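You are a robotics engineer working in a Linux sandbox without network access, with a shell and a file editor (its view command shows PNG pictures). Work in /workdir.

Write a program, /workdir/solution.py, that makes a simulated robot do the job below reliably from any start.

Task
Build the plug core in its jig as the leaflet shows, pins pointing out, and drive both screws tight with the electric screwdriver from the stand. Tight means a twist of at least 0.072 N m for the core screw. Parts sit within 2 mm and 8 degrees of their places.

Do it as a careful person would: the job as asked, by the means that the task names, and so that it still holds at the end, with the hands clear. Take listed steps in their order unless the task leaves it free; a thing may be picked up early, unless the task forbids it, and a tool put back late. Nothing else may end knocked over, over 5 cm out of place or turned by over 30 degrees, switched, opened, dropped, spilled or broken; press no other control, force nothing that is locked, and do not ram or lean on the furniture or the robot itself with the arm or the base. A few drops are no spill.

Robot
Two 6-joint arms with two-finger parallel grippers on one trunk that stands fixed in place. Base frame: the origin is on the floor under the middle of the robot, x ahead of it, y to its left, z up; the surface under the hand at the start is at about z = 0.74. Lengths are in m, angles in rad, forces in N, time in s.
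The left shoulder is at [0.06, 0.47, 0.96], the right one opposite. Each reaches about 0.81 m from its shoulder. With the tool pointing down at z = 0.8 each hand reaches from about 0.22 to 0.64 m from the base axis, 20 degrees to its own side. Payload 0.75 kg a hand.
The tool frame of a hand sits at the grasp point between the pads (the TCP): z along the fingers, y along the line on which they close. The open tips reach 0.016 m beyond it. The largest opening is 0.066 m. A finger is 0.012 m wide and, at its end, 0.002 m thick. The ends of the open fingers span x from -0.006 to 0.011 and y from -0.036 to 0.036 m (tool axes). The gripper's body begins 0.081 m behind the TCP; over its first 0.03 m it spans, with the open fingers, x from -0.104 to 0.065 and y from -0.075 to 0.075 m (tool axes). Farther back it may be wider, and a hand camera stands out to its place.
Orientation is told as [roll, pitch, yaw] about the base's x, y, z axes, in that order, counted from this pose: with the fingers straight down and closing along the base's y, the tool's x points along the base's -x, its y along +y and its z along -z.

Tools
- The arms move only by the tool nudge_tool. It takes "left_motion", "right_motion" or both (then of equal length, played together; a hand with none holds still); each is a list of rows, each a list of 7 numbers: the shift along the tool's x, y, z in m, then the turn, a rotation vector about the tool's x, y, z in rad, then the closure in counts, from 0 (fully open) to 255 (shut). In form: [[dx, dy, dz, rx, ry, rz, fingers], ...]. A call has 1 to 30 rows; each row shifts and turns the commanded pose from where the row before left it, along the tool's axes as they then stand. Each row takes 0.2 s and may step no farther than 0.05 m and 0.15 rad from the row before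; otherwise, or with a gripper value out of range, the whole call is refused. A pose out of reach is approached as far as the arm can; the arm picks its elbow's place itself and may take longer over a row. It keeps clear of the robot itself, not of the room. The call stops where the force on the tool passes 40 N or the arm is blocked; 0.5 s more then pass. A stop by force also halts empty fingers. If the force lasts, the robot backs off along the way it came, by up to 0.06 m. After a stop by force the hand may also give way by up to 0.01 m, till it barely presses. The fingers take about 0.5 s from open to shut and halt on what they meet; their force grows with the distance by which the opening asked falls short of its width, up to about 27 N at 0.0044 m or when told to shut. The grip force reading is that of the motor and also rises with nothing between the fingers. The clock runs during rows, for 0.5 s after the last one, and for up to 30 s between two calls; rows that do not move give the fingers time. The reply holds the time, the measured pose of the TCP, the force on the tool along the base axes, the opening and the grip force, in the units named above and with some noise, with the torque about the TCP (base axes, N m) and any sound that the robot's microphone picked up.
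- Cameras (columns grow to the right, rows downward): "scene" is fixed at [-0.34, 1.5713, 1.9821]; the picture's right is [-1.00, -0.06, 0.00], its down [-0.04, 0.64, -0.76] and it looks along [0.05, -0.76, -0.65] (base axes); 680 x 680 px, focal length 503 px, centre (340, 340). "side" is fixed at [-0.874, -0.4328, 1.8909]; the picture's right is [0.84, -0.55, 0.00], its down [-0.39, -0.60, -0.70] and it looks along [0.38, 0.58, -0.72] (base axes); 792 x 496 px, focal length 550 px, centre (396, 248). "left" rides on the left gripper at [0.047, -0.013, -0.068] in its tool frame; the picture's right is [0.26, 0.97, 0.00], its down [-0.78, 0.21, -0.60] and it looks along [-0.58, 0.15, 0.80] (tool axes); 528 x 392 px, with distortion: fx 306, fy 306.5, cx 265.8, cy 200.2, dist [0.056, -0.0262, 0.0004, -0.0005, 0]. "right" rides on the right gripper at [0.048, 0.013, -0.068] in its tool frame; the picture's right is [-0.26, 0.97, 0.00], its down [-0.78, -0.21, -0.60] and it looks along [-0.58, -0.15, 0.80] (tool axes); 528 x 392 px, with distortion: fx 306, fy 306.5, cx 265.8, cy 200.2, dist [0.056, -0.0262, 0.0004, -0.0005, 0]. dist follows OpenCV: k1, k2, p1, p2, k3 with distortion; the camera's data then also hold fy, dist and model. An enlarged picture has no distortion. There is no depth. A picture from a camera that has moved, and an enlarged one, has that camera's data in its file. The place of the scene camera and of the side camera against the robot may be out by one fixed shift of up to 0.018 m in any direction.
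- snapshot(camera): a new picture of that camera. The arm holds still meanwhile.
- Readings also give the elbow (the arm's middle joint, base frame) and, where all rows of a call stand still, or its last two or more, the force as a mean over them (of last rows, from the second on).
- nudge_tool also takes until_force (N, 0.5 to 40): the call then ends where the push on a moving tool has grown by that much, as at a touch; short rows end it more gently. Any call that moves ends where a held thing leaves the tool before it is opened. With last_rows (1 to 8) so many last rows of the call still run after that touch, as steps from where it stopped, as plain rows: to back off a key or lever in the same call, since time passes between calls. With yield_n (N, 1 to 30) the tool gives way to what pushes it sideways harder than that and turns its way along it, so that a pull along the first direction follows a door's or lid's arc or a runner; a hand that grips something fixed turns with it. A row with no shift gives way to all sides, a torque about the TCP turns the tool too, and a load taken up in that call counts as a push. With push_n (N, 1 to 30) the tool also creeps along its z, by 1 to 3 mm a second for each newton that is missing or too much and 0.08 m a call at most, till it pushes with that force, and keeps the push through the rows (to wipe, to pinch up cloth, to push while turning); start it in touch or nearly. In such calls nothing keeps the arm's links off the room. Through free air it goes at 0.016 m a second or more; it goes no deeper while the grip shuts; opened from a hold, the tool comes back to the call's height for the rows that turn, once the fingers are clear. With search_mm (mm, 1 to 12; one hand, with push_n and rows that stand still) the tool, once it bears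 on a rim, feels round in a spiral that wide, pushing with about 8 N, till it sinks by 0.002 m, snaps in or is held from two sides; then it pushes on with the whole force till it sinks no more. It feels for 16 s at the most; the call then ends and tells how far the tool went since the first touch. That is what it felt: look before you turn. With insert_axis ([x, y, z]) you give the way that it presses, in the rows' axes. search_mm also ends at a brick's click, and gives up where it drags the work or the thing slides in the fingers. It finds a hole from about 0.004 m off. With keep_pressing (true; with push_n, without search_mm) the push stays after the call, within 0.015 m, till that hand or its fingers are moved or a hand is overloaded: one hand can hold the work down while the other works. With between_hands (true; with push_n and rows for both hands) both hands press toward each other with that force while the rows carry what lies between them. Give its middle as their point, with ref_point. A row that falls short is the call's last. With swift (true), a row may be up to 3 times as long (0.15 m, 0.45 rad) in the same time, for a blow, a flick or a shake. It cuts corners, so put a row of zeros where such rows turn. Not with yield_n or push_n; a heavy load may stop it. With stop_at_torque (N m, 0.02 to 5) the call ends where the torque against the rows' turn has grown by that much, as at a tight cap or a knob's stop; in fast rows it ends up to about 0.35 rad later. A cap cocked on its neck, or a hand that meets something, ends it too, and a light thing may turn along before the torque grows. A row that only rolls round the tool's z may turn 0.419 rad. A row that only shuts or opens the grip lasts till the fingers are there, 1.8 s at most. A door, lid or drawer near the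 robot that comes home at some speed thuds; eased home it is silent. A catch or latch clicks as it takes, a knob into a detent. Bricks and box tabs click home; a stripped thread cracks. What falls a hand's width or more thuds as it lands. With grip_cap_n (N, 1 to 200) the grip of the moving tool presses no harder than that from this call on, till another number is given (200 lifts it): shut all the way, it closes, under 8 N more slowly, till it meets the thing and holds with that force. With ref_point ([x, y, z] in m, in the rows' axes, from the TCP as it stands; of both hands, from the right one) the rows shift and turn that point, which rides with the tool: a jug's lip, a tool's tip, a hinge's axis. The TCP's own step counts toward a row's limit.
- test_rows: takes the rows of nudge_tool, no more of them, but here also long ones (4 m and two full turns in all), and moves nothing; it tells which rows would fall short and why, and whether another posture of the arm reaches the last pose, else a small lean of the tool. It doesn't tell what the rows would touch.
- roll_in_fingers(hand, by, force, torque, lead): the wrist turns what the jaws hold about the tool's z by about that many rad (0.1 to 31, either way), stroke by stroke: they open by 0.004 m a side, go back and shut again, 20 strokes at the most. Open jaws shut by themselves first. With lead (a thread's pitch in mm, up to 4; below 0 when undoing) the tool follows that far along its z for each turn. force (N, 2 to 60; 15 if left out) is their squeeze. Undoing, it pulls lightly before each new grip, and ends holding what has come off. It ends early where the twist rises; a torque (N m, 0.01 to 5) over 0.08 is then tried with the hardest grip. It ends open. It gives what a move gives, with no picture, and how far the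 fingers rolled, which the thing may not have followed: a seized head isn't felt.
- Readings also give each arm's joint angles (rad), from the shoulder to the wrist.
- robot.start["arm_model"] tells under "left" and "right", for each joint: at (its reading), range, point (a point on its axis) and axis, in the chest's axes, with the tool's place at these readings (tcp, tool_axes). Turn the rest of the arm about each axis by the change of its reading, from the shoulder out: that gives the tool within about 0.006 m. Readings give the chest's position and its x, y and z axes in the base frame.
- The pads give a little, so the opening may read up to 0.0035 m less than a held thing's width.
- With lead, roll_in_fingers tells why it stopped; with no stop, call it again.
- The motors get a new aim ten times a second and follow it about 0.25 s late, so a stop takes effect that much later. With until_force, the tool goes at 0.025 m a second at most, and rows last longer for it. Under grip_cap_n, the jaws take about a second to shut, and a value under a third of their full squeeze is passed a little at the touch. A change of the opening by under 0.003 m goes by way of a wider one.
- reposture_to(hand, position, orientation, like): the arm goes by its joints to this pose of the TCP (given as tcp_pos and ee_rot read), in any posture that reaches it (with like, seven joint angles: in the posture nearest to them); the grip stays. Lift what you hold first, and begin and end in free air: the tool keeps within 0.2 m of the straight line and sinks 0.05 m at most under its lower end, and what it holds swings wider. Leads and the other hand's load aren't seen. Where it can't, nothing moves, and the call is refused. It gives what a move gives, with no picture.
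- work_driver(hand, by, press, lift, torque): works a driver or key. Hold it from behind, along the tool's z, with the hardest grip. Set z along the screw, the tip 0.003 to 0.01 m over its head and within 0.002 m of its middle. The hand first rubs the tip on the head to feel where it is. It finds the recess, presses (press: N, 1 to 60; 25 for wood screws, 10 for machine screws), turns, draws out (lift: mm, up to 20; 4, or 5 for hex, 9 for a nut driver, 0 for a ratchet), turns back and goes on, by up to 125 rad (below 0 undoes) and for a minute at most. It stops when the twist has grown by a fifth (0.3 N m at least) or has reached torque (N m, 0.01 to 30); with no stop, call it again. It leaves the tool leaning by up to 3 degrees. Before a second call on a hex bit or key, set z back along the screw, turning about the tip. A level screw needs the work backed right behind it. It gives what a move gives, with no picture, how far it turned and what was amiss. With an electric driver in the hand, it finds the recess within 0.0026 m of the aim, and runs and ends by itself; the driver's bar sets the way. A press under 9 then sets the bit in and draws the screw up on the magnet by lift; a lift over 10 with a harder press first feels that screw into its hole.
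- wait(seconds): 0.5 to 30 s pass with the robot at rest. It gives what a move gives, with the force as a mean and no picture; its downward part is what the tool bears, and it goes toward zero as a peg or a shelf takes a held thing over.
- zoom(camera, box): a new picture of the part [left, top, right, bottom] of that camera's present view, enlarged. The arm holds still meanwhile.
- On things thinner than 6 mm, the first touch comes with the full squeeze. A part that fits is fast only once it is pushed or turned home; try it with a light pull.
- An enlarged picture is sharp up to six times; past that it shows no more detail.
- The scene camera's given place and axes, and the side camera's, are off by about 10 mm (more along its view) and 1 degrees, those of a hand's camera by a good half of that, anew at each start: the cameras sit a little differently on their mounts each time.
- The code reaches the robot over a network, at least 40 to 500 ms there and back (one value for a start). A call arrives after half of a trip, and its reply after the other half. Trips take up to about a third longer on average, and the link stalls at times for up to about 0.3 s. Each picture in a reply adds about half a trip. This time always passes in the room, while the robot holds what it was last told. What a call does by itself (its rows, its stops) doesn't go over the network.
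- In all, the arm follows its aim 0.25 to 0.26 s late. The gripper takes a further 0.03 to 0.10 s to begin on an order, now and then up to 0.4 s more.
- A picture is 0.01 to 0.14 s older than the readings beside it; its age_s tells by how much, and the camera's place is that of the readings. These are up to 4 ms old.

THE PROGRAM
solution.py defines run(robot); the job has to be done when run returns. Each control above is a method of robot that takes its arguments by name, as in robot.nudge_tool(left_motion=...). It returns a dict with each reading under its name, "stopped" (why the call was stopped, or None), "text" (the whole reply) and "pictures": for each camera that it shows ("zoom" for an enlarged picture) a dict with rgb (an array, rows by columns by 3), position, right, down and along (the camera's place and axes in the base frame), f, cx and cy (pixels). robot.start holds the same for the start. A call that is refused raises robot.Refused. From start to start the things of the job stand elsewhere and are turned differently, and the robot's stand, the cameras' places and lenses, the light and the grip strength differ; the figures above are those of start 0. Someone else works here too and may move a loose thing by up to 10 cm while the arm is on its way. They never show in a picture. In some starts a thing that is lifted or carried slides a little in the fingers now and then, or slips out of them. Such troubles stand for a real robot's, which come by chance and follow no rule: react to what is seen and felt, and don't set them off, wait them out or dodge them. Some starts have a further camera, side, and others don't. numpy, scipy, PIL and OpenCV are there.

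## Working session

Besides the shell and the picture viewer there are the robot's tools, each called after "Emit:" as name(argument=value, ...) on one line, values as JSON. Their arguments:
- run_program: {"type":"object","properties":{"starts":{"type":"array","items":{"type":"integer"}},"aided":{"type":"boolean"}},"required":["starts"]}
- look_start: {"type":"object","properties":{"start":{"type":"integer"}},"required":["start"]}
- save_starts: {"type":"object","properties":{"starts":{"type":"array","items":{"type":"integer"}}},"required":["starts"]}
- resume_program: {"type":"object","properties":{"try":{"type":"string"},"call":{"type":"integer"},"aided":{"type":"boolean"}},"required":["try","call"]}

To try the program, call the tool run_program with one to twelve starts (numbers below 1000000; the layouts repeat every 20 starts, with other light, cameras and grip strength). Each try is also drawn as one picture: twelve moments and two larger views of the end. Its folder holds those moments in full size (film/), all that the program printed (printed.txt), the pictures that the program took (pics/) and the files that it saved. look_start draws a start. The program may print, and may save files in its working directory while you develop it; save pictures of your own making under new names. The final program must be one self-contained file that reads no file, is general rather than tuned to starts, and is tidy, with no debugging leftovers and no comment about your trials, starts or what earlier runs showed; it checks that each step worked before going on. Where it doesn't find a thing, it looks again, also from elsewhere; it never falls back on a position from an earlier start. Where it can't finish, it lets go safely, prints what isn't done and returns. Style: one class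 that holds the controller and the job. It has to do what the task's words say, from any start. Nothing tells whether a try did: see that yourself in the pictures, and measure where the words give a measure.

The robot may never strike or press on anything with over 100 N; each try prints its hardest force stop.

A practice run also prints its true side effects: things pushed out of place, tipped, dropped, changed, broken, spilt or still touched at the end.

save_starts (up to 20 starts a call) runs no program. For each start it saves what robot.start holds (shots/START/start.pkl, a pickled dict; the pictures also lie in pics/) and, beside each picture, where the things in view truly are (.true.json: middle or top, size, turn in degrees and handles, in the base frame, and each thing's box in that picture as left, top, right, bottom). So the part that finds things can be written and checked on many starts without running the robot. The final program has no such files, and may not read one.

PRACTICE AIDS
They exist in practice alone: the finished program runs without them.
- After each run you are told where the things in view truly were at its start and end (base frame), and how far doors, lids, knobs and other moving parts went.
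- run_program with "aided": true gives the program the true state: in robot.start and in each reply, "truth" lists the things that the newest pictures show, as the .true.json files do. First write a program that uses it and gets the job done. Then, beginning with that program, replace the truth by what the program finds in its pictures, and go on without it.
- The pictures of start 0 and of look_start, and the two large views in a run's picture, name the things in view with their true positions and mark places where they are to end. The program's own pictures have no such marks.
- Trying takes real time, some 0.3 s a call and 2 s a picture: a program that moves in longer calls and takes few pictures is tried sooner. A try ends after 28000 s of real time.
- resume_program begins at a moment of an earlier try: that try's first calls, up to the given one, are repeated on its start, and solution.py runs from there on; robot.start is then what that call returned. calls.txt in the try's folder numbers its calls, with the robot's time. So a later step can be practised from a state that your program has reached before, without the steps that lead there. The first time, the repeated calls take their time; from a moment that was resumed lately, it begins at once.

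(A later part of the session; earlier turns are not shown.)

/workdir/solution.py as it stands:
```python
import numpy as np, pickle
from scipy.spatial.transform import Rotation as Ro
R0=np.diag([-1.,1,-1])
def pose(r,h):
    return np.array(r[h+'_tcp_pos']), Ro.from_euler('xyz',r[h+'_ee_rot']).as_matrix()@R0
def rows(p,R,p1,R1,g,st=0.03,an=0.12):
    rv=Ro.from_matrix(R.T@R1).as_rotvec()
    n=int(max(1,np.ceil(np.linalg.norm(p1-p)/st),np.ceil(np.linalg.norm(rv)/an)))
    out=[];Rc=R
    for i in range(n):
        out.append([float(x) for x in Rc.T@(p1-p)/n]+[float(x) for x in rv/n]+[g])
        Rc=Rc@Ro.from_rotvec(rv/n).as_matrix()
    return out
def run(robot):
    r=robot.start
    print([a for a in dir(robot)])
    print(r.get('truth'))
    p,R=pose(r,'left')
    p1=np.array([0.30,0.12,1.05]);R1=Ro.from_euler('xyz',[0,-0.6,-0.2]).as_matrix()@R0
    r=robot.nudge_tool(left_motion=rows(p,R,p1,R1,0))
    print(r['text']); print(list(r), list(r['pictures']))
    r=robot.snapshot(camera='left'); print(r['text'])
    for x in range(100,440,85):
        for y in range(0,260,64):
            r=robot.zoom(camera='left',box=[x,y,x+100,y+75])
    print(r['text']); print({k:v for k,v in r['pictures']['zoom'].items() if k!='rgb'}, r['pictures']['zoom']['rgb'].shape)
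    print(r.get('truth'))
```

Emit:
run_program(starts=[16], aided=true)

```text
start 16: the program ran to its end; ended at 5 s after 22 calls; force stops 0; side effects: none; picture: runs/002_start16/film.png
truly, at the start (base frame, m): core shell middle [0.342, 0.274, 0.75], turned -19.0 degrees; core cover middle [0.273, 0.204, 0.752], turned 130.0 degrees; divider middle [0.27, -0.11, 0.752], turned -79.0 degrees; thermal cutout middle [0.416, -0.078, 0.748], turned -152.0 degrees; electric cross screwdriver middle [0.439, -0.18, 0.899], turned -90.0 degrees; way bar (green end pushed in: it drives in; red: o middle [0.434, -0.18, 0.848], slid to 0.005 (shut -0.005, open 0.005); electric cross screwdriver shaft middle [0.44, -0.18, 0.795], turned to 0.0 degrees (shut 0.0, open 360.0); core parts holder middle [0.238, -0.061, 0.745], turned -79.0 degrees; core leaflet middle [0.553, 0.143, 0.873], turned -93.0 degrees; shell tray middle [0.312, 0.251, 0.747], turned -111.0 degrees
truly, at the end (base frame, m): core shell middle [0.342, 0.274, 0.75], turned -19.0 degrees; core cover middle [0.273, 0.204, 0.752], turned 130.0 degrees; divider middle [0.27, -0.11, 0.752], turned -79.0 degrees; thermal cutout middle [0.416, -0.078, 0.748], turned -152.0 degrees; electric cross screwdriver middle [0.439, -0.18, 0.899], turned -90.0 degrees; way bar (green end pushed in: it drives in; red: o middle [0.434, -0.18, 0.848], slid to 0.005 (shut -0.005, open 0.005); electric cross screwdriver shaft middle [0.44, -0.18, 0.795], turned to 0.0 degrees (shut 0.0, open 360.0); core parts holder middle [0.238, -0.061, 0.745], turned -79.0 degrees; shell tray middle [0.312, 0.251, 0.747], turned -111.0 degrees; core leaflet middle [0.553, 0.143, 0.873], turned -93.0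 degrees
truly, parts that move: way bar (green end pushed in: it drives in; red: o slides from -5 (shut) to 5 (open) mm: 5 at the start, 5 to 5 on the way, 5 at the end; electric cross screwdriver shaft turns from 0 (shut) to 360 (open) degrees: 0 at the start, 0 to 0 on the way, 0 at the end
.0, 1.19, 0.0, 1.609, 0.916]
right_elbow: [0.1584, -0.3362, 1.2186]
left joints allow a turn about the tool's z of: [4.189, -1.745]
chest position: [0.0, -0.0001, 0.9599]
chest axes: [[1.0, 0.0, 0.0], [0.0, 1.0, 0.0], [0.0, 0.0, 1.0]]
['stopped', 'text', 'time_s', 'left_tcp_pos', 'left_ee_rot', 'left_contact_force', 'left_ft_torque', 'left_width', 'left_finger_force', 'left_joint angles', 'left_elbow', 'right_tcp_pos', 'right_ee_rot', 'right_contact_force', 'right_ft_torque', 'right_width', 'right_finger_force', 'right_joint angles', 'right_elbow', "left joints allow a turn about the tool's z of", 'chest position', 'chest axes', 'truth', 'pictures'] []
taken
5.29 times; it has an f, cx and cy of its own
{'position': array([0.2213, 0.1216, 1.0752]), 'right': array([-0.0189,  0.9909, -0.1335]), 'down': array([0.3383, 0.1319, 0.9318]), 'along': array([ 0.9409, -0.0275, -0.3377]), 'f': 1618.9, 'cx': -461.1, 'cy': -289.2, 'age_s': 0.05} (393, 528, 3)
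[{'name': 'core shell', 'centre': [0.342, 0.274, 0.75], 'size': [0.06, 0.05, 0.012], 'yaw': -19.0, 'tilt': 0, 'foot_top_z': [0.744, 0.756]}, {'name': 'core cover', 'centre': [0.273, 0.204, 0.752], 'size': [0.058, 0.05, 0.016], 'yaw': 130.0, 'tilt': 0, 'foot_top_z': [0.744, 0.76]}, {'name': 'divider', 'centre': [0.27, -0.11, 0.752], 'size': [0.026, 0.003, 0.016], 'yaw': -79.0, 'tilt': 0, 'foot_top_z': [0.744, 0.76]}, {'name': 'thermal cutout', 'centre': [0.416, -0.078, 0.748], 'size': [0.008, 0.012, 0.016], 'yaw': -152.0, 'tilt': 0, 'foot_top_z': [0.74, 0.756]}, {'name': 'electric cross screwdriver', 'centre': [0.439, -0.18, 0.899], 'size': [0.042, 0.042, 0.134], 'yaw': -90.0, 'tilt': 0, 'foot_top_z': [0.832, 0.966]}, {'name': 'way bar (green end pushed in: it drives in; red: o', 'centre': [0.434, -0.18, 0.848], 'moves': 'slides', 'axis': [-1.0, 0.0, -0.01], 'now': 0.005, 'shut_open': [-0.005, 0.005]}, {'name': 'electric cross screwdriver shaft', 'centre': [0.44, -0.18, 0.795], 'moves': 'turns', 'axis': [-0.01, 0.0, 1.0], 'pivot': [0.44, -0.18, 0.746], 'now': 0.0, 'shut_open': [0.0, 360.0]}, {'name': 'core parts holder', 'centre': [0.238, -0.061, 0.745], 'size': [0.164, 0.084, 0.01], 'yaw': -79.0, 'tilt': 0, 'foot_top_z': [0.74, 0.75]}, {'name': 'shell tray', 'centre': [0.312, 0.251, 0.747], 'size': [0.21, 0.11, 0.014], 'yaw': -111.0, 'tilt': 0, 'foot_top_z': [0.74, 0.754]}, {'name': 'core leaflet', 'centre': [0.553, 0.143, 0.873], 'size': [0.42, 0.193, 0.265], 'yaw': -93.0, 'tilt': 0, 'foot_top_z': [0.74, 1.005]}]
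```

```bash
cd /workdir; ls runs/* runs/002*/pics; cat runs/002*/calls.txt | head; cut -c1-400 runs/002*/printed.txt
```

```text
runs/002_start16:
calls.txt
film
film.png
pics
printed.txt
solution.py

runs/002_start16/pics:
000_left.json
000_left.png
000_right.json
000_right.png
000_scene.json
000_scene.png
000_side.json
000_side.png
002_left.json
002_left.png
003_zoom.json
003_zoom.png
004_zoom.json
004_zoom.png
005_zoom.json
005_zoom.png
006_zoom.json
006_zoom.png
007_zoom.json
007_zoom.png
008_zoom.json
008_zoom.png
009_zoom.json
009_zoom.png
010_zoom.json
010_zoom.png
011_zoom.json
011_zoom.png
012_zoom.json
012_zoom.png
013_zoom.json
013_zoom.png
014_zoom.json
014_zoom.png
015_zoom.json
015_zoom.png
016_zoom.json
016_zoom.png
017_zoom.json
017_zoom.png
018_zoom.json
018_zoom.png
019_zoom.json
019_zoom.png
020_zoom.json
020_zoom.png
021_zoom.json
021_zoom.png
022_zoom.json
022_zoom.png
1 1.8 s nudge_tool
2 1.9 s snapshot
3 2.0 s zoom
4 2.1 s zoom
5 2.3 s zoom
6 2.4 s zoom
7 2.5 s zoom
8 2.7 s zoom
9 2.8 s zoom
10 2.9 s zoom
['Refused', '__class__', '__delattr__', '__dict__', '__dir__', '__doc__', '__eq__', '__firstlineno__', '__format__', '__ge__', '__getattr__', '__getattribute__', '__getstate__', '__gt__', '__hash__', '__init__', '__init_subclass__', '__le__', '__lt__', '__module__', '__ne__', '__new__', '__reduce__', '__reduce_ex__', '__repr__', '__setattr__', '__sizeof__', '__static_attributes__', '__str__', '__s
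[{'name': 'core shell', 'centre': [0.342, 0.274, 0.75], 'size': [0.06, 0.05, 0.012], 'yaw': -19.0, 'tilt': 0, 'foot_top_z': [0.744, 0.756]}, {'name': 'core cover', 'centre': [0.273, 0.204, 0.752], 'size': [0.058, 0.05, 0.016], 'yaw': 130.0, 'tilt': 0, 'foot_top_z': [0.744, 0.76]}, {'name': 'divider', 'centre': [0.27, -0.11, 0.752], 'size': [0.026, 0.003, 0.016], 'yaw': -79.0, 'tilt': 0, 'foot_top_
time_s: 1.8
left_tcp_pos: [0.3002, 0.1179, 1.0466]
left_ee_rot: [0.012, -0.593, -0.202]
left_contact_force: [1.1, -2.4, -0.4]
left_ft_torque: [0.04, 0.04, 0.0]
left_width: 0.0657
left_finger_force: 0.1
left_joint angles: [1.196, 0.003, 0.0, 1.726, -0.55, 1.134, 1.164]
left_elbow: [0.0825, 0.4133, 1.2599]
right_tcp_pos: [0.3367, -0.1044, 1.0209]
right_ee_rot: [-0.023, 0.017, 0.005]
right_contact_force: [-1.6, -2.1, -0.7]
right_ft_torque: [0.02, 0.0, -0.02]
right_width: 0.0663
right_finger_force: 0.0
right_joint angles: [0.923, 0.372, 0.0, 1.19, 0.0, 1.609, 0.916]
right_elbow: [0.1584, -0.3362, 1.2186]
left joints allow a turn about the tool's z of: [4.189, -1.745]
chest position: [0.0, -0.0001, 0.9599]
chest axes: [[1.0, 0.0, 0.0], [0.0, 1.0, 0.0], [0.0, 0.0, 1.0]]
['stopped', 'text', 'time_s', 'left_tcp_pos', 'left_ee_rot', 'left_contact_force', 'left_ft_torque', 'left_width', 'left_finger_force', 'left_joint angles', 'left_elbow', 'right_tcp_pos', 'right_ee_rot', 'right_contact_force', 'right_ft_torque', 'right_width', 'right_finger_force', 'right_joint angles', 'right_elbow', "left joints allow a turn about the tool's z of", 'chest position', 'chest axes'
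taken
5.29 times; it has an f, cx and cy of its own
{'position': array([0.2213, 0.1216, 1.0752]), 'right': array([-0.0189,  0.9909, -0.1335]), 'down': array([0.3383, 0.1319, 0.9318]), 'along': array([ 0.9409, -0.0275, -0.3377]), 'f': 1618.9, 'cx': -461.1, 'cy': -289.2, 'age_s': 0.05} (393, 528, 3)
[{'name': 'core shell', 'centre': [0.342, 0.274, 0.75], 'size': [0.06, 0.05, 0.012], 'yaw': -19.0, 'tilt': 0, 'foot_top_z': [0.744, 0.756]}, {'name': 'core cover', 'centre': [0.273, 0.204, 0.752], 'size': [0.058, 0.05, 0.016], 'yaw': 130.0, 'tilt': 0, 'foot_top_z': [0.744, 0.76]}, {'name': 'divider', 'centre': [0.27, -0.11, 0.752], 'size': [0.026, 0.003, 0.016], 'yaw': -79.0, 'tilt': 0, 'foot_top_
```

View /workdir/runs/002_start16/film.png

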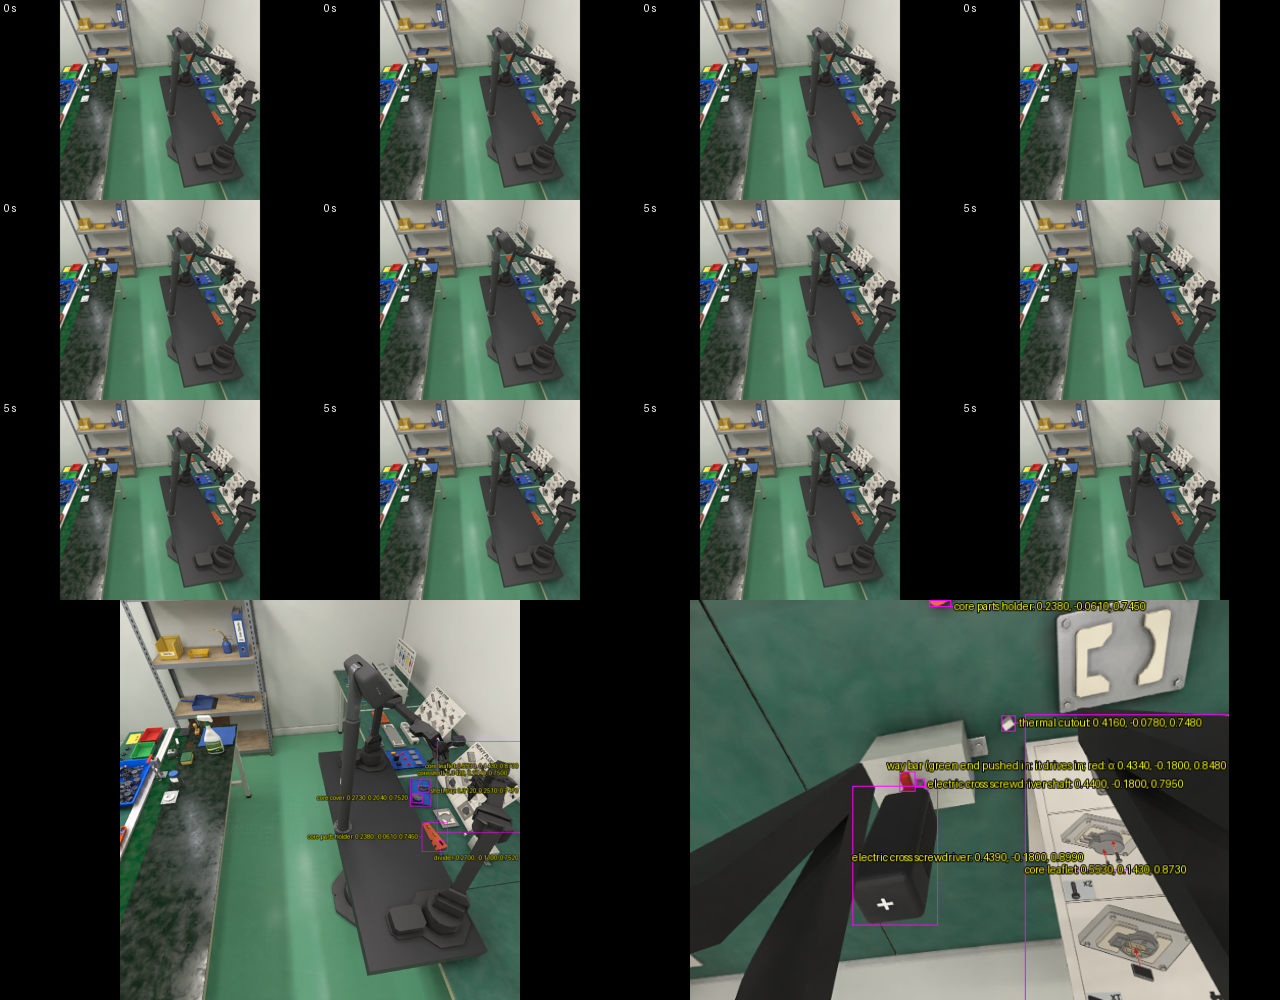

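```bash
cd /workdir; python3 -c "
from PIL import Image
import json
M=Image.new('RGB',(2330,1760))
k=3
for x in range(100,440,85):
    for y in range(0,260,64):
        i=Image.open(f'runs/002_start16/pics/{k:03d}_zoom.png'); k+=1
        M.paste(i,(int((x-100)*5.29),int(y*5.29)))
M=M.crop((0,0,1880,1400)).rotate(180); M.save('v/leaf.png')
"
```

```text
(no output)
```

View /workdir/v/leaf.png

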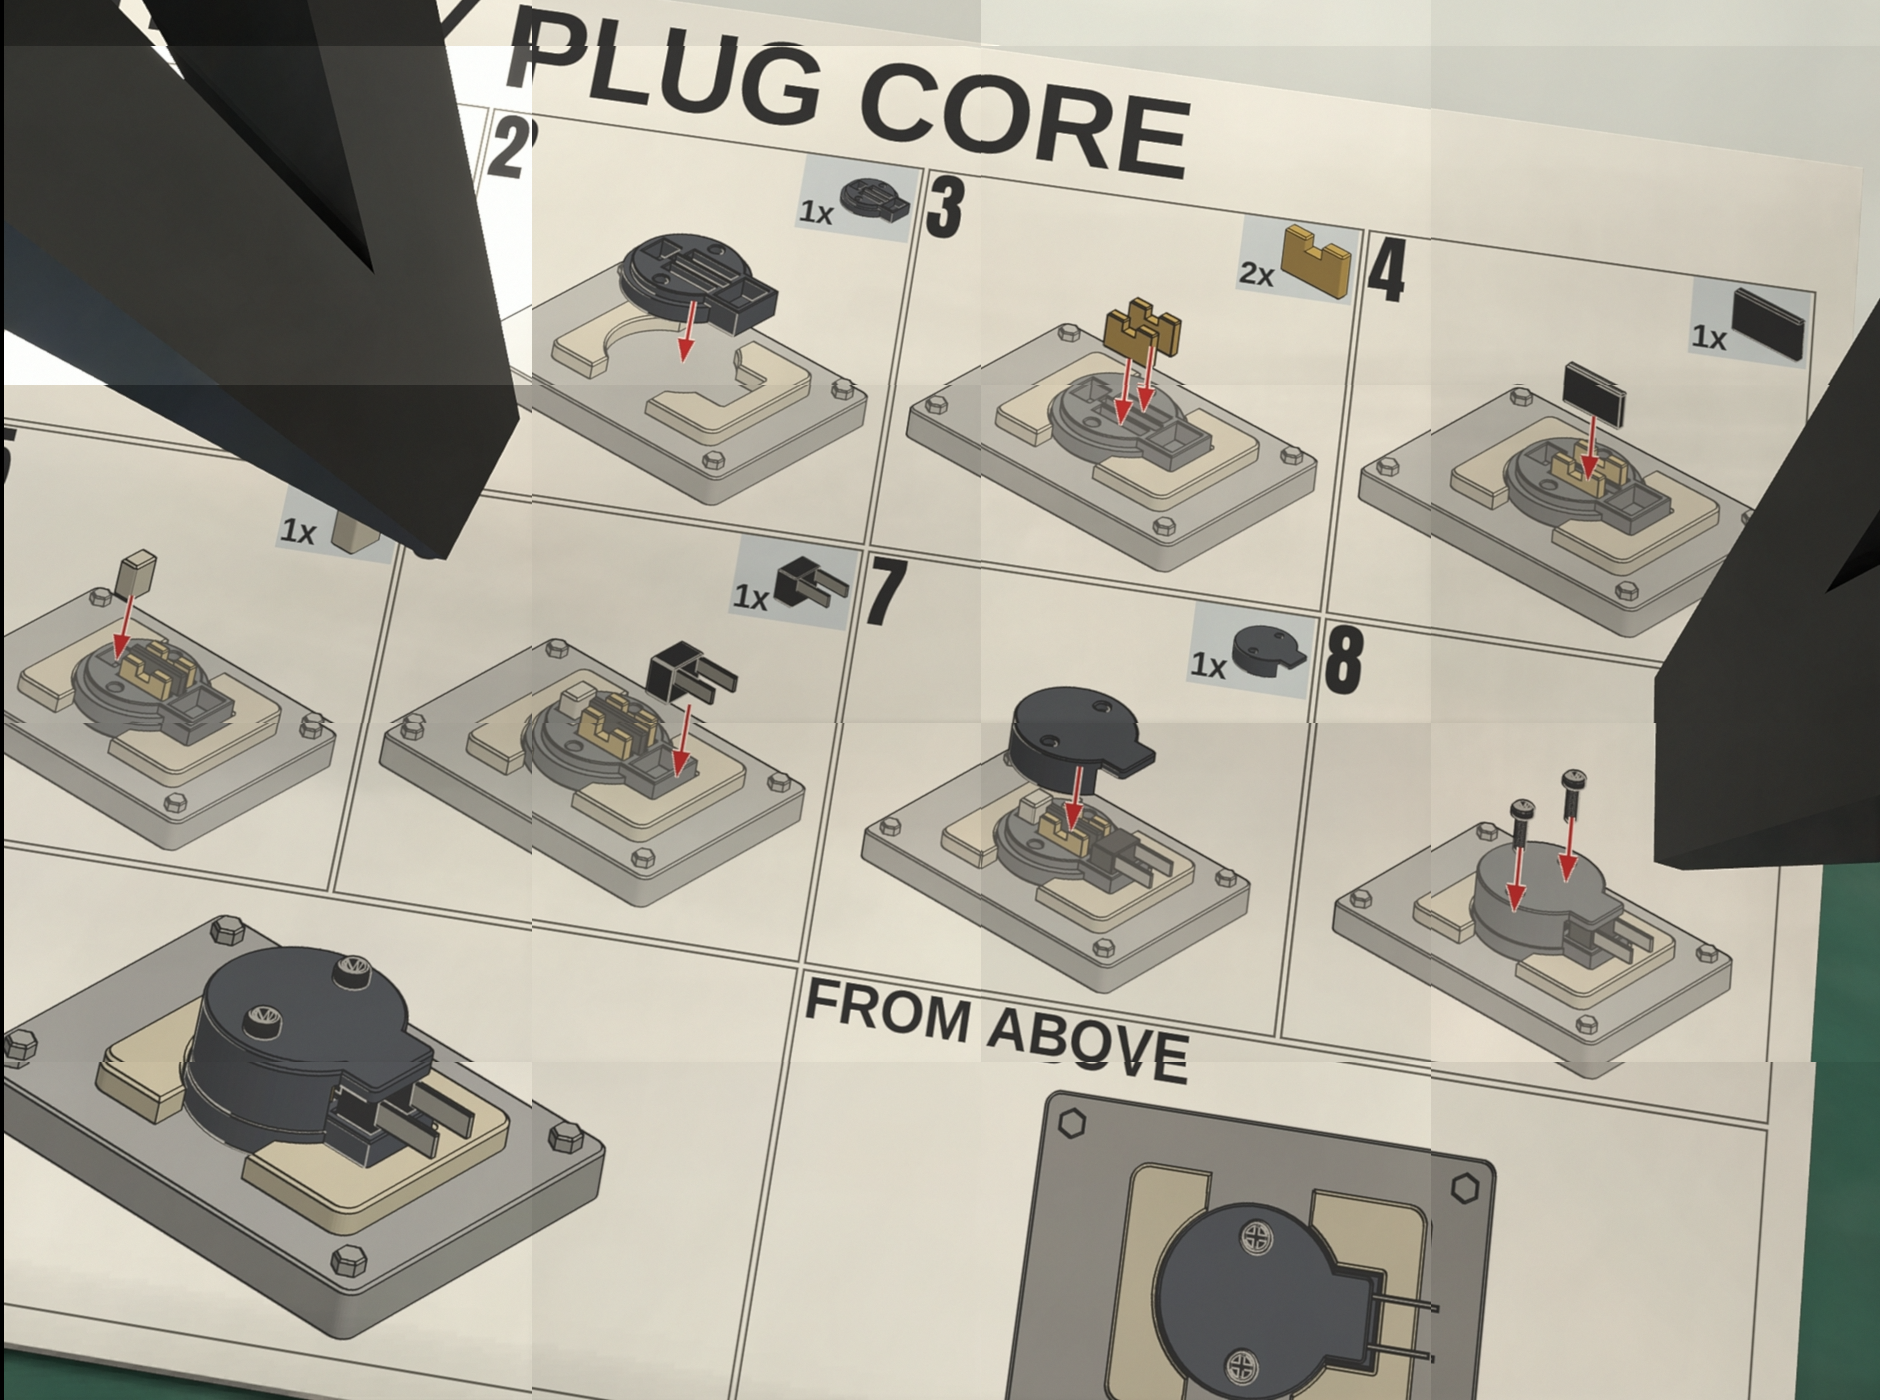

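```bash
cd /workdir; mkdir -p dev; cat > dev/top.py <<'EOF'
import pickle,json,numpy as np,cv2
def proj(p,P):
    d=P-p['position']; x=d@p['right'];y=d@p['down'];z=d@p['along']
    x=x/z;y=y/z
    ok=(z>0.01)&(x*x+y*y<1.6)
    if 'dist' in p:
        k1,k2,p1,p2,k3=p['dist'];r2=x*x+y*y;k=1+k1*r2+k2*r2*r2
        x,y=x*k+2*p1*x*y+p2*(r2+2*x*x),y*k+p1*(r2+2*y*y)+2*p2*x*y
    return np.where(ok,x*p['f']+p['cx'],-99).astype('f'),np.where(ok,y*p.get('fy',p['f'])+p['cy'],-99).astype('f')
res=0.0025
X,Y=np.meshgrid(np.arange(0.8,0.15,-res),np.arange(0.55,-0.45,-res),indexing='ij')
P=np.stack([X,Y,0*X+0.75],-1)
T=[]
for s in range(20):
    d=pickle.load(open(f'shots/{s}/start.pkl','rb'))
    ims=[cv2.remap(d['pictures'][c]['rgb'],*proj(d['pictures'][c],P),cv2.INTER_LINEAR) for c in ('left','right')]
    im=np.where((ims[0].max(2)>ims[1].max(2)*0.6)[...,None],ims[0],ims[1]).copy()
    for x in np.arange(0.2,0.8,0.1):
        for y in np.arange(-0.4,0.55,0.1):
            cv2.circle(im,(int((0.55-y)/res),int((0.8-x)/res)),3 if abs(x-0.4)<.01 and abs(y)<.01 else 1,(255,0,0),-1)
    cv2.putText(im,str(s),(5,20),0,0.7,(255,255,0),2)
    T.append(im)
cv2.imwrite('v/tops.png',np.vstack([np.hstack(T[i:i+4]) for i in range(0,20,4)])[...,::-1])
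EOF
python3 dev/top.py
```

```text
(no output)
```

View /workdir/v/tops.png

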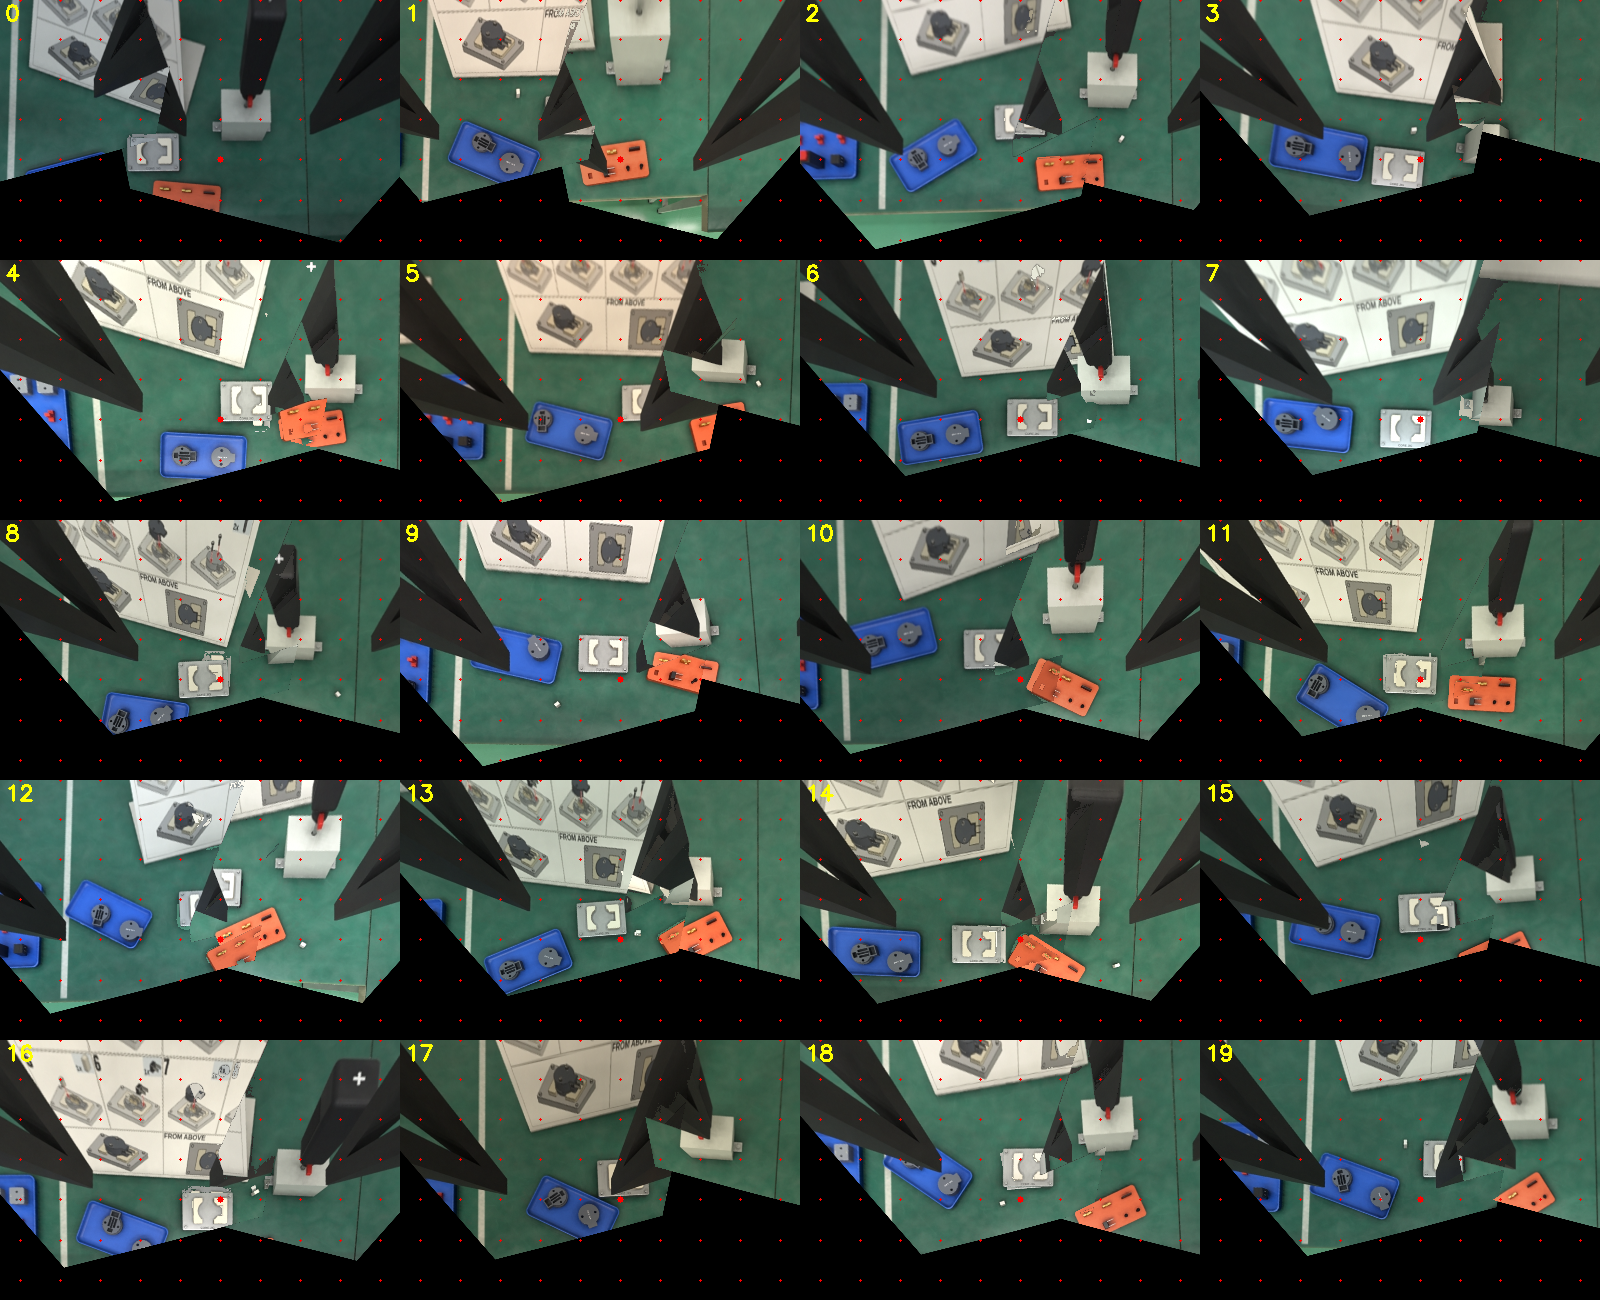

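```bash
cd /workdir; cat > dev/base.py <<'EOF'
import numpy as np, pickle, cv2, time, os
from scipy.spatial.transform import Rotation as Ro
np.set_printoptions(precision=4,suppress=True,linewidth=200)
R0=np.diag([-1.,1,-1])
def T_(R=None,p=(0,0,0)):
    T=np.eye(4)
    if R is not None: T[:3,:3]=R
    T[:3,3]=p; return T
def rv(v): return Ro.from_rotvec(v).as_matrix()
def tool(p,yaw=0,pitch=0,roll=0):
    "deg; pitch>0: fingers point forward (away from camera side)"
    return T_(Ro.from_euler('xyz',[roll,-pitch,yaw],degrees=True).as_matrix()@R0,p)
class Dev:
    def __init__(s,robot):
        s.robot=robot; s.r=robot.start; s.log=[]
        s.cmd={h:s.pose(h) for h in ('left','right')}; s.g={'left':0,'right':0}; s.n=0
    def pose(s,h):
        return T_(Ro.from_euler('xyz',s.r[h+'_ee_rot']).as_matrix()@R0,s.r[h+'_tcp_pos'])
    def call(s,name,tag='',**k):
        r=getattr(s.robot,name)(**k); s.n+=1
        if 'left_tcp_pos' in r: s.r=r
        e={a:b for a,b in s.r.items() if a not in('pictures',)}
        e.update(n=s.n,name=name,tag=tag,args=k,cmd={h:s.cmd[h].copy() for h in s.cmd},truth=r.get('truth'),text=r['text'],
                 pics={c:{a:b for a,b in p.items() if a!='rgb'} for c,p in r.get('pictures',{}).items()})
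        s.log.append(e); pickle.dump(s.log,open('log.pkl','wb'))
        if r.get('stopped'): print(s.n,'STOPPED',r['stopped'])
        return r
    def rows(s,h,T,st=0.03,an=0.12):
        A=s.cmd[h]; w=Ro.from_matrix(A[:3,:3].T@T[:3,:3]).as_rotvec(); d=T[:3,3]-A[:3,3]
        n=int(max(1,np.ceil(np.linalg.norm(d)/st),np.ceil(np.linalg.norm(w)/an)))
        out=[];Rc=A[:3,:3]
        for i in range(n):
            out.append([float(x) for x in Rc.T@d/n]+[float(x) for x in w/n]+[s.g[h]]); Rc=Rc@rv(w/n)
        return out
    def go(s,h,T,st=0.03,an=0.12,hold=0,tag='',**k):
        R=s.rows(h,T,st,an)+[[0,0,0,0,0,0,s.g[h]]]*hold; s.cmd[h]=T.copy()
        for i in range(0,len(R),30):
            r=s.call('nudge_tool',tag,**{h+'_motion':R[i:i+30]},**k)
            if r.get('stopped'): break
        return r
    def by(s,h,d,**k):
        T=s.cmd[h].copy(); T[:3,3]+=d; return s.go(h,T,**k)
    def grip(s,h,g,n=2,**k):
        s.g[h]=g; return s.call('nudge_tool',**{h+'_motion':[[0,0,0,0,0,0,g]]*n},**k)
    def snap(s,h,tag=''): return s.call('snapshot',tag,camera=h)['pictures'][h]
    def zoom(s,h,u=264,v=196,z=2,tag=''):
        w,hh=528/z,392/z; l=int(np.clip(u-w/2,0,528-w));t=int(np.clip(v-hh/2,0,392-hh))
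        return s.call('zoom',tag,camera=h,box=[l,t,int(l+w),int(t+hh)])['pictures']['zoom']
    def show(s,h,msg=''):
        P=s.pose(h);C=s.cmd[h]
        print(s.n,msg,'t',s.r['time_s'],'pos',P[:3,3],'err',((P[:3,3]-C[:3,3])*1000).round(1),Ro.from_matrix(P[:3,:3]@C[:3,:3].T).as_rotvec(degrees=True).round(2),'F',s.r[h+'_contact_force'],'w',s.r[h+'_width'],s.r[h+'_finger_force'],'q',s.r[h+'_joint angles'])
    def aim(s,h,P,dist,yaw=0,pitch=0,roll=0):
        sg=1 if h=='right' else -1
        T=tool((0,0,0),yaw,pitch,roll); c=np.array([.0475,.013*sg,-.068])+dist*np.array([-.58,-.15*sg,.8])
        T[:3,3]=np.array(P)-T[:3,:3]@c; return T
EOF
cat > dev/e2.py <<'EOF'
def run(robot):
    d=Dev(robot); print(os.getcwd())
    L,R='left','right'
    d.go(R,tool((0.30,-0.35,1.0),0))
    jig=(0.34,0.04,0.752); shell=(0.373,0.324,0.752); cover=(0.389,0.23,0.755); hold=(0.284,-0.184,0.75)
    d.go(L,d.aim(L,jig,0.22,-30,-25)); d.show(L); d.snap(L,'jig'); d.zoom(L,z=2,tag='jig')
    for i in range(3): d.by(L,(0,0,0)); d.show(L,'zero')
    for P,nm,z in ((jig,'jig',1.5),(cover,'cover',2.3),(shell,'shell',2.3)):
        for yaw,pitch in ((-90,-30),(-45,0),(0,5),(70,0)):
            d.go(L,d.aim(L,P,0.17,yaw,pitch)); d.show(L,nm); d.zoom(L,z=z,tag=nm)
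    d.go(L,d.aim(L,jig,0.15,0,0)); d.show(L)
    for ax in range(3):
        for sg in (1,-1):
            for i in range(8):
                d.by(L,np.eye(3)[ax]*0.001*sg); d.show(L,f'step {ax} {sg}')
    for g in (0,100,180,255):
        d.grip(L,g); d.show(L,'grip'); d.snap(L,'grip')
    d.zoom(L,z=3,v=150,tag='grip')
    d.grip(L,0)
    d.go(L,tool((0.35,0.3,0.95),0))
    for yaw,pitch in ((0,-30),(0,0),(60,0)):
        d.go(R,d.aim(R,hold,0.2,yaw,pitch)); d.show(R,'hold'); d.zoom(R,z=1.6,tag='hold')
    d.go(R,tool((0.25,-0.35,0.95),0))
    d.go(L,d.aim(L,(0.44,-0.18,0.86),0.35,-80,35)); d.show(L); d.snap(L,'drv'); d.zoom(L,z=2,tag='drv'); d.zoom(L,z=4,tag='drv')
EOF
cat dev/base.py dev/e2.py > solution.py; python3 -c "
import pickle
for s in range(20):
    d=pickle.load(open(f'shots/{s}/start.pkl','rb')); print(d['arm_model']['left']['point'][1],d['arm_model']['right']['point'][1], d['pictures']['left']['cx'],d['pictures']['right']['dist'],d['pictures']['scene']['f'])
"
```

```text
[0.06, 0.47, 0.0] [0.06, -0.47, 0.0] 265.8 [ 0.056  -0.0262  0.0004 -0.0005  0.    ] 503.1
[0.06, 0.47, 0.0] [0.06, -0.47, 0.0] 265.8 [ 0.056  -0.0262  0.0004 -0.0005  0.    ] 447.0
[0.06, 0.47, 0.0] [0.06, -0.47, 0.0] 265.8 [ 0.056  -0.0262  0.0004 -0.0005  0.    ] 843.5
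[0.06, 0.47, 0.0] [0.06, -0.47, 0.0] 265.8 [ 0.056  -0.0262  0.0004 -0.0005  0.    ] 562.2
[0.06, 0.47, 0.0] [0.06, -0.47, 0.0] 265.8 [ 0.056  -0.0262  0.0004 -0.0005  0.    ] 489.7
[0.06, 0.47, 0.0] [0.06, -0.47, 0.0] 265.8 [ 0.056  -0.0262  0.0004 -0.0005  0.    ] 389.2
[0.06, 0.47, 0.0] [0.06, -0.47, 0.0] 265.8 [ 0.056  -0.0262  0.0004 -0.0005  0.    ] 571.1
[0.06, 0.47, 0.0] [0.06, -0.47, 0.0] 265.8 [ 0.056  -0.0262  0.0004 -0.0005  0.    ] 461.3
[0.06, 0.47, 0.0] [0.06, -0.47, 0.0] 265.8 [ 0.056  -0.0262  0.0004 -0.0005  0.    ] 369.7
[0.06, 0.47, 0.0] [0.06, -0.47, 0.0] 265.8 [ 0.056  -0.0262  0.0004 -0.0005  0.    ] 466.5
[0.06, 0.47, 0.0] [0.06, -0.47, 0.0] 265.8 [ 0.056  -0.0262  0.0004 -0.0005  0.    ] 440.5
[0.06, 0.47, 0.0] [0.06, -0.47, 0.0] 265.8 [ 0.056  -0.0262  0.0004 -0.0005  0.    ] 376.0
[0.06, 0.47, 0.0] [0.06, -0.47, 0.0] 265.8 [ 0.056  -0.0262  0.0004 -0.0005  0.    ] 455.9
[0.06, 0.47, 0.0] [0.06, -0.47, 0.0] 265.8 [ 0.056  -0.0262  0.0004 -0.0005  0.    ] 443.7
[0.06, 0.47, 0.0] [0.06, -0.47, 0.0] 265.8 [ 0.056  -0.0262  0.0004 -0.0005  0.    ] 416.3
[0.06, 0.47, 0.0] [0.06, -0.47, 0.0] 265.8 [ 0.056  -0.0262  0.0004 -0.0005  0.    ] 697.8
[0.06, 0.47, 0.0] [0.06, -0.47, 0.0] 265.8 [ 0.056  -0.0262  0.0004 -0.0005  0.    ] 454.2
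[0.06, 0.47, 0.0] [0.06, -0.47, 0.0] 265.8 [ 0.056  -0.0262  0.0004 -0.0005  0.    ] 532.0
[0.06, 0.47, 0.0] [0.06, -0.47, 0.0] 265.8 [ 0.056  -0.0262  0.0004 -0.0005  0.    ] 530.2
[0.06, 0.47, 0.0] [0.06, -0.47, 0.0] 265.8 [ 0.056  -0.0262  0.0004 -0.0005  0.    ] 461.1
```

Emit:
run_program(starts=[7], aided=true)

```text
start 7: the program ran to its end; ended at 121 s after 102 calls; force stops 0; side effects: none; picture: runs/003_start7/film.png
truly, at the start (base frame, m): core shell middle [0.373, 0.324, 0.75], turned -95.0 degrees; core cover middle [0.389, 0.23, 0.752], turned 53.0 degrees; prong carrier middle [0.264, -0.168, 0.752], turned -97.0 degrees; electric cross screwdriver middle [0.439, -0.18, 0.899], turned -90.0 degrees; way bar (green end pushed in: it drives in; red: o middle [0.434, -0.18, 0.848], slid to 0.005 (shut -0.005, open 0.005); electric cross screwdriver shaft middle [0.44, -0.18, 0.795], turned to 0.0 degrees (shut 0.0, open 360.0); core parts holder middle [0.284, -0.184, 0.745], turned -97.0 degrees; core leaflet middle [0.615, 0.152, 0.873], turned -77.0 degrees; shell tray middle [0.369, 0.277, 0.747], turned -95.0 degrees
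truly, at the end (base frame, m): core shell middle [0.373, 0.324, 0.75], turned -95.0 degrees; core cover middle [0.389, 0.23, 0.752], turned 53.0 degrees; contact fork middle [0.313, -0.135, 0.752], turned -97.0 degrees; contact fork middle [0.306, -0.187, 0.752], turned -97.0 degrees; divider middle [0.299, -0.241, 0.752], turned -97.0 degrees; prong carrier middle [0.264, -0.168, 0.752], turned -97.0 degrees; core screw middle [0.258, -0.213, 0.755], turned -97.0 degrees; core screw middle [0.254, -0.245, 0.755], turned -97.0 degrees; electric cross screwdriver middle [0.442, -0.178, 0.899], turned -90.0 degrees; core parts holder middle [0.284, -0.184, 0.745], turned -97.0 degrees; way bar (green end pushed in: it drives in; red: o middle [0.436, -0.179, 0.849], slid to 0.005 (shut -0.005, open 0.005); core leaflet middle [0.615, 0.152, 0.873], turned -77.0 degrees; shell tray middle [0.369, 0.277, 0.747], turned -95.0 degrees; electric cross screwdriver shaft middle [0.44, -0.18, 0.795], turned to 0.0 degrees (shut 0.0, open 360.0)
truly, parts that move: way bar (green end pushed in: it drives in; red: o slides from -5 (shut) to 5 (open) mm: 5 at the start, 5 to 5 on the way, 5 at the end; electric cross screwdriver shaft turns from 0 (shut) to 360 (open) degrees: 0 at the start, 0 to 0 on the way, 0 at the end
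.0, 1.375, 0.003, 1.077, 1.061]
74 step 2 -1 t 89.1 pos [0.302  0.0327 0.8065] err [ 1.5  2.2 -3.5] [ 0.29  0.4  -0.12] F [0.8, -0.4, -0.9] w 0.0659 0.0 q [1.065, 0.7, 0.0, 1.375, 0.003, 1.075, 1.061]
75 step 2 -1 t 90.1 pos [0.3022 0.0323 0.8064] err [ 1.7  1.8 -2.6] [ 0.17  0.23 -0.11] F [0.8, 0.2, -0.2] w 0.0659 0.0 q [1.065, 0.7, 0.0, 1.375, 0.003, 1.072, 1.061]
76 step 2 -1 t 91.0 pos [0.3023 0.0321 0.8065] err [ 1.8  1.6 -1.5] [ 0.11  0.23 -0.11] F [-0.2, 0.5, -0.3] w 0.0659 0.0 q [1.065, 0.7, 0.0, 1.375, 0.003, 1.07, 1.061]
77 step 2 -1 t 92.0 pos [0.3027 0.0313 0.8064] err [ 2.2  0.8 -0.6] [-0.11  0.06 -0.11] F [1.1, -0.1, 0.1] w 0.0659 0.0 q [1.065, 0.7, 0.0, 1.375, 0.003, 1.066, 1.061]
78 step 2 -1 t 92.9 pos [0.3027 0.0313 0.8063] err [2.2 0.8 0.3] [-0.11  0.06 -0.11] F [0.0, 0.3, 0.1] w 0.0659 0.2 q [1.065, 0.7, 0.0, 1.375, 0.003, 1.066, 1.061]
79 step 2 -1 t 93.8 pos [0.3029 0.031  0.8063] err [2.4 0.5 1.3] [-0.17  0.06 -0.11] F [-0.4, 0.3, 0.1] w 0.0659 0.1 q [1.065, 0.7, 0.0, 1.375, 0.003, 1.065, 1.061]
80 step 2 -1 t 94.8 pos [0.3028 0.031  0.8062] err [2.3 0.5 2.2] [-0.17  0.06 -0.11] F [-0.5, 0.0, 0.5] w 0.0659 0.0 q [1.065, 0.7, 0.0, 1.375, 0.003, 1.065, 1.061]
81 grip t 95.9 pos [0.3028 0.031  0.8061] err [2.3 0.5 2.1] [-0.17  0.06 -0.11] F [0.9, -0.3, 0.2] w 0.0659 0.1 q [1.065, 0.7, 0.0, 1.375, 0.003, 1.065, 1.061]
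83 grip t 97.6 pos [0.3035 0.0311 0.8062] err [3.  0.6 2.2] [-0.11 -0.23 -0.  ] F [-0.6, 0.9, 0.4] w 0.04 0.0 q [1.065, 0.7, 0.0, 1.375, 0.0, 1.063, 1.063]
85 grip t 99.3 pos [0.3038 0.0305 0.806 ] err [3.3 0.  2. ] [-0.29 -0.29 -0.  ] F [1.2, -1.1, 0.0] w 0.0191 0.1 q [1.065, 0.7, 0.0, 1.375, 0.0, 1.059, 1.065]
87 grip t 101.0 pos [0.3034 0.0313 0.8058] err [2.9 0.8 1.8] [ 0.   -0.11  0.  ] F [-0.3, -0.1, 1.4] w 0.0 25.4 q [1.065, 0.7, 0.0, 1.377, 0.0, 1.065, 1.065]
92 hold t 108.4 pos [ 0.2698 -0.1714  0.8648] err [-0.9 -4.4  0.9] [-0.15 -0.78  0.26] F [-1.8, -1.7, 0.1] w 0.0662 0.1 q [0.773, 0.435, 0.0, 1.73, 0.351, 1.374, 0.628]
94 hold t 110.4 pos [ 0.2179 -0.1658  0.8376] err [ 2.4  1.2 -4.4] [-0.8  -0.12  0.17] F [1.3, 1.3, -1.2] w 0.0662 0.0 q [1.096, 0.22, 0.0, 2.091, -0.009, 0.843, 1.098]
96 hold t 113.3 pos [ 0.2351 -0.2344  0.8402] err [ 0.1  0.4 -1.8] [-0.26 -0.45 -0.18] F [0.2, 1.9, -0.8] w 0.0662 0.0 q [0.937, 0.082, 0.0, 2.285, -0.014, 0.777, -0.098]
99  t 119.5 pos [0.3568 0.0634 0.9467] err [-1.1  5.1  2.2] [0.15 0.08 0.44] F [-1.1, 1.4, 0.0] w 0.0659 0.1 q [0.817, 0.248, 0.0, 1.754, 0.513, 0.679, -0.899]
```

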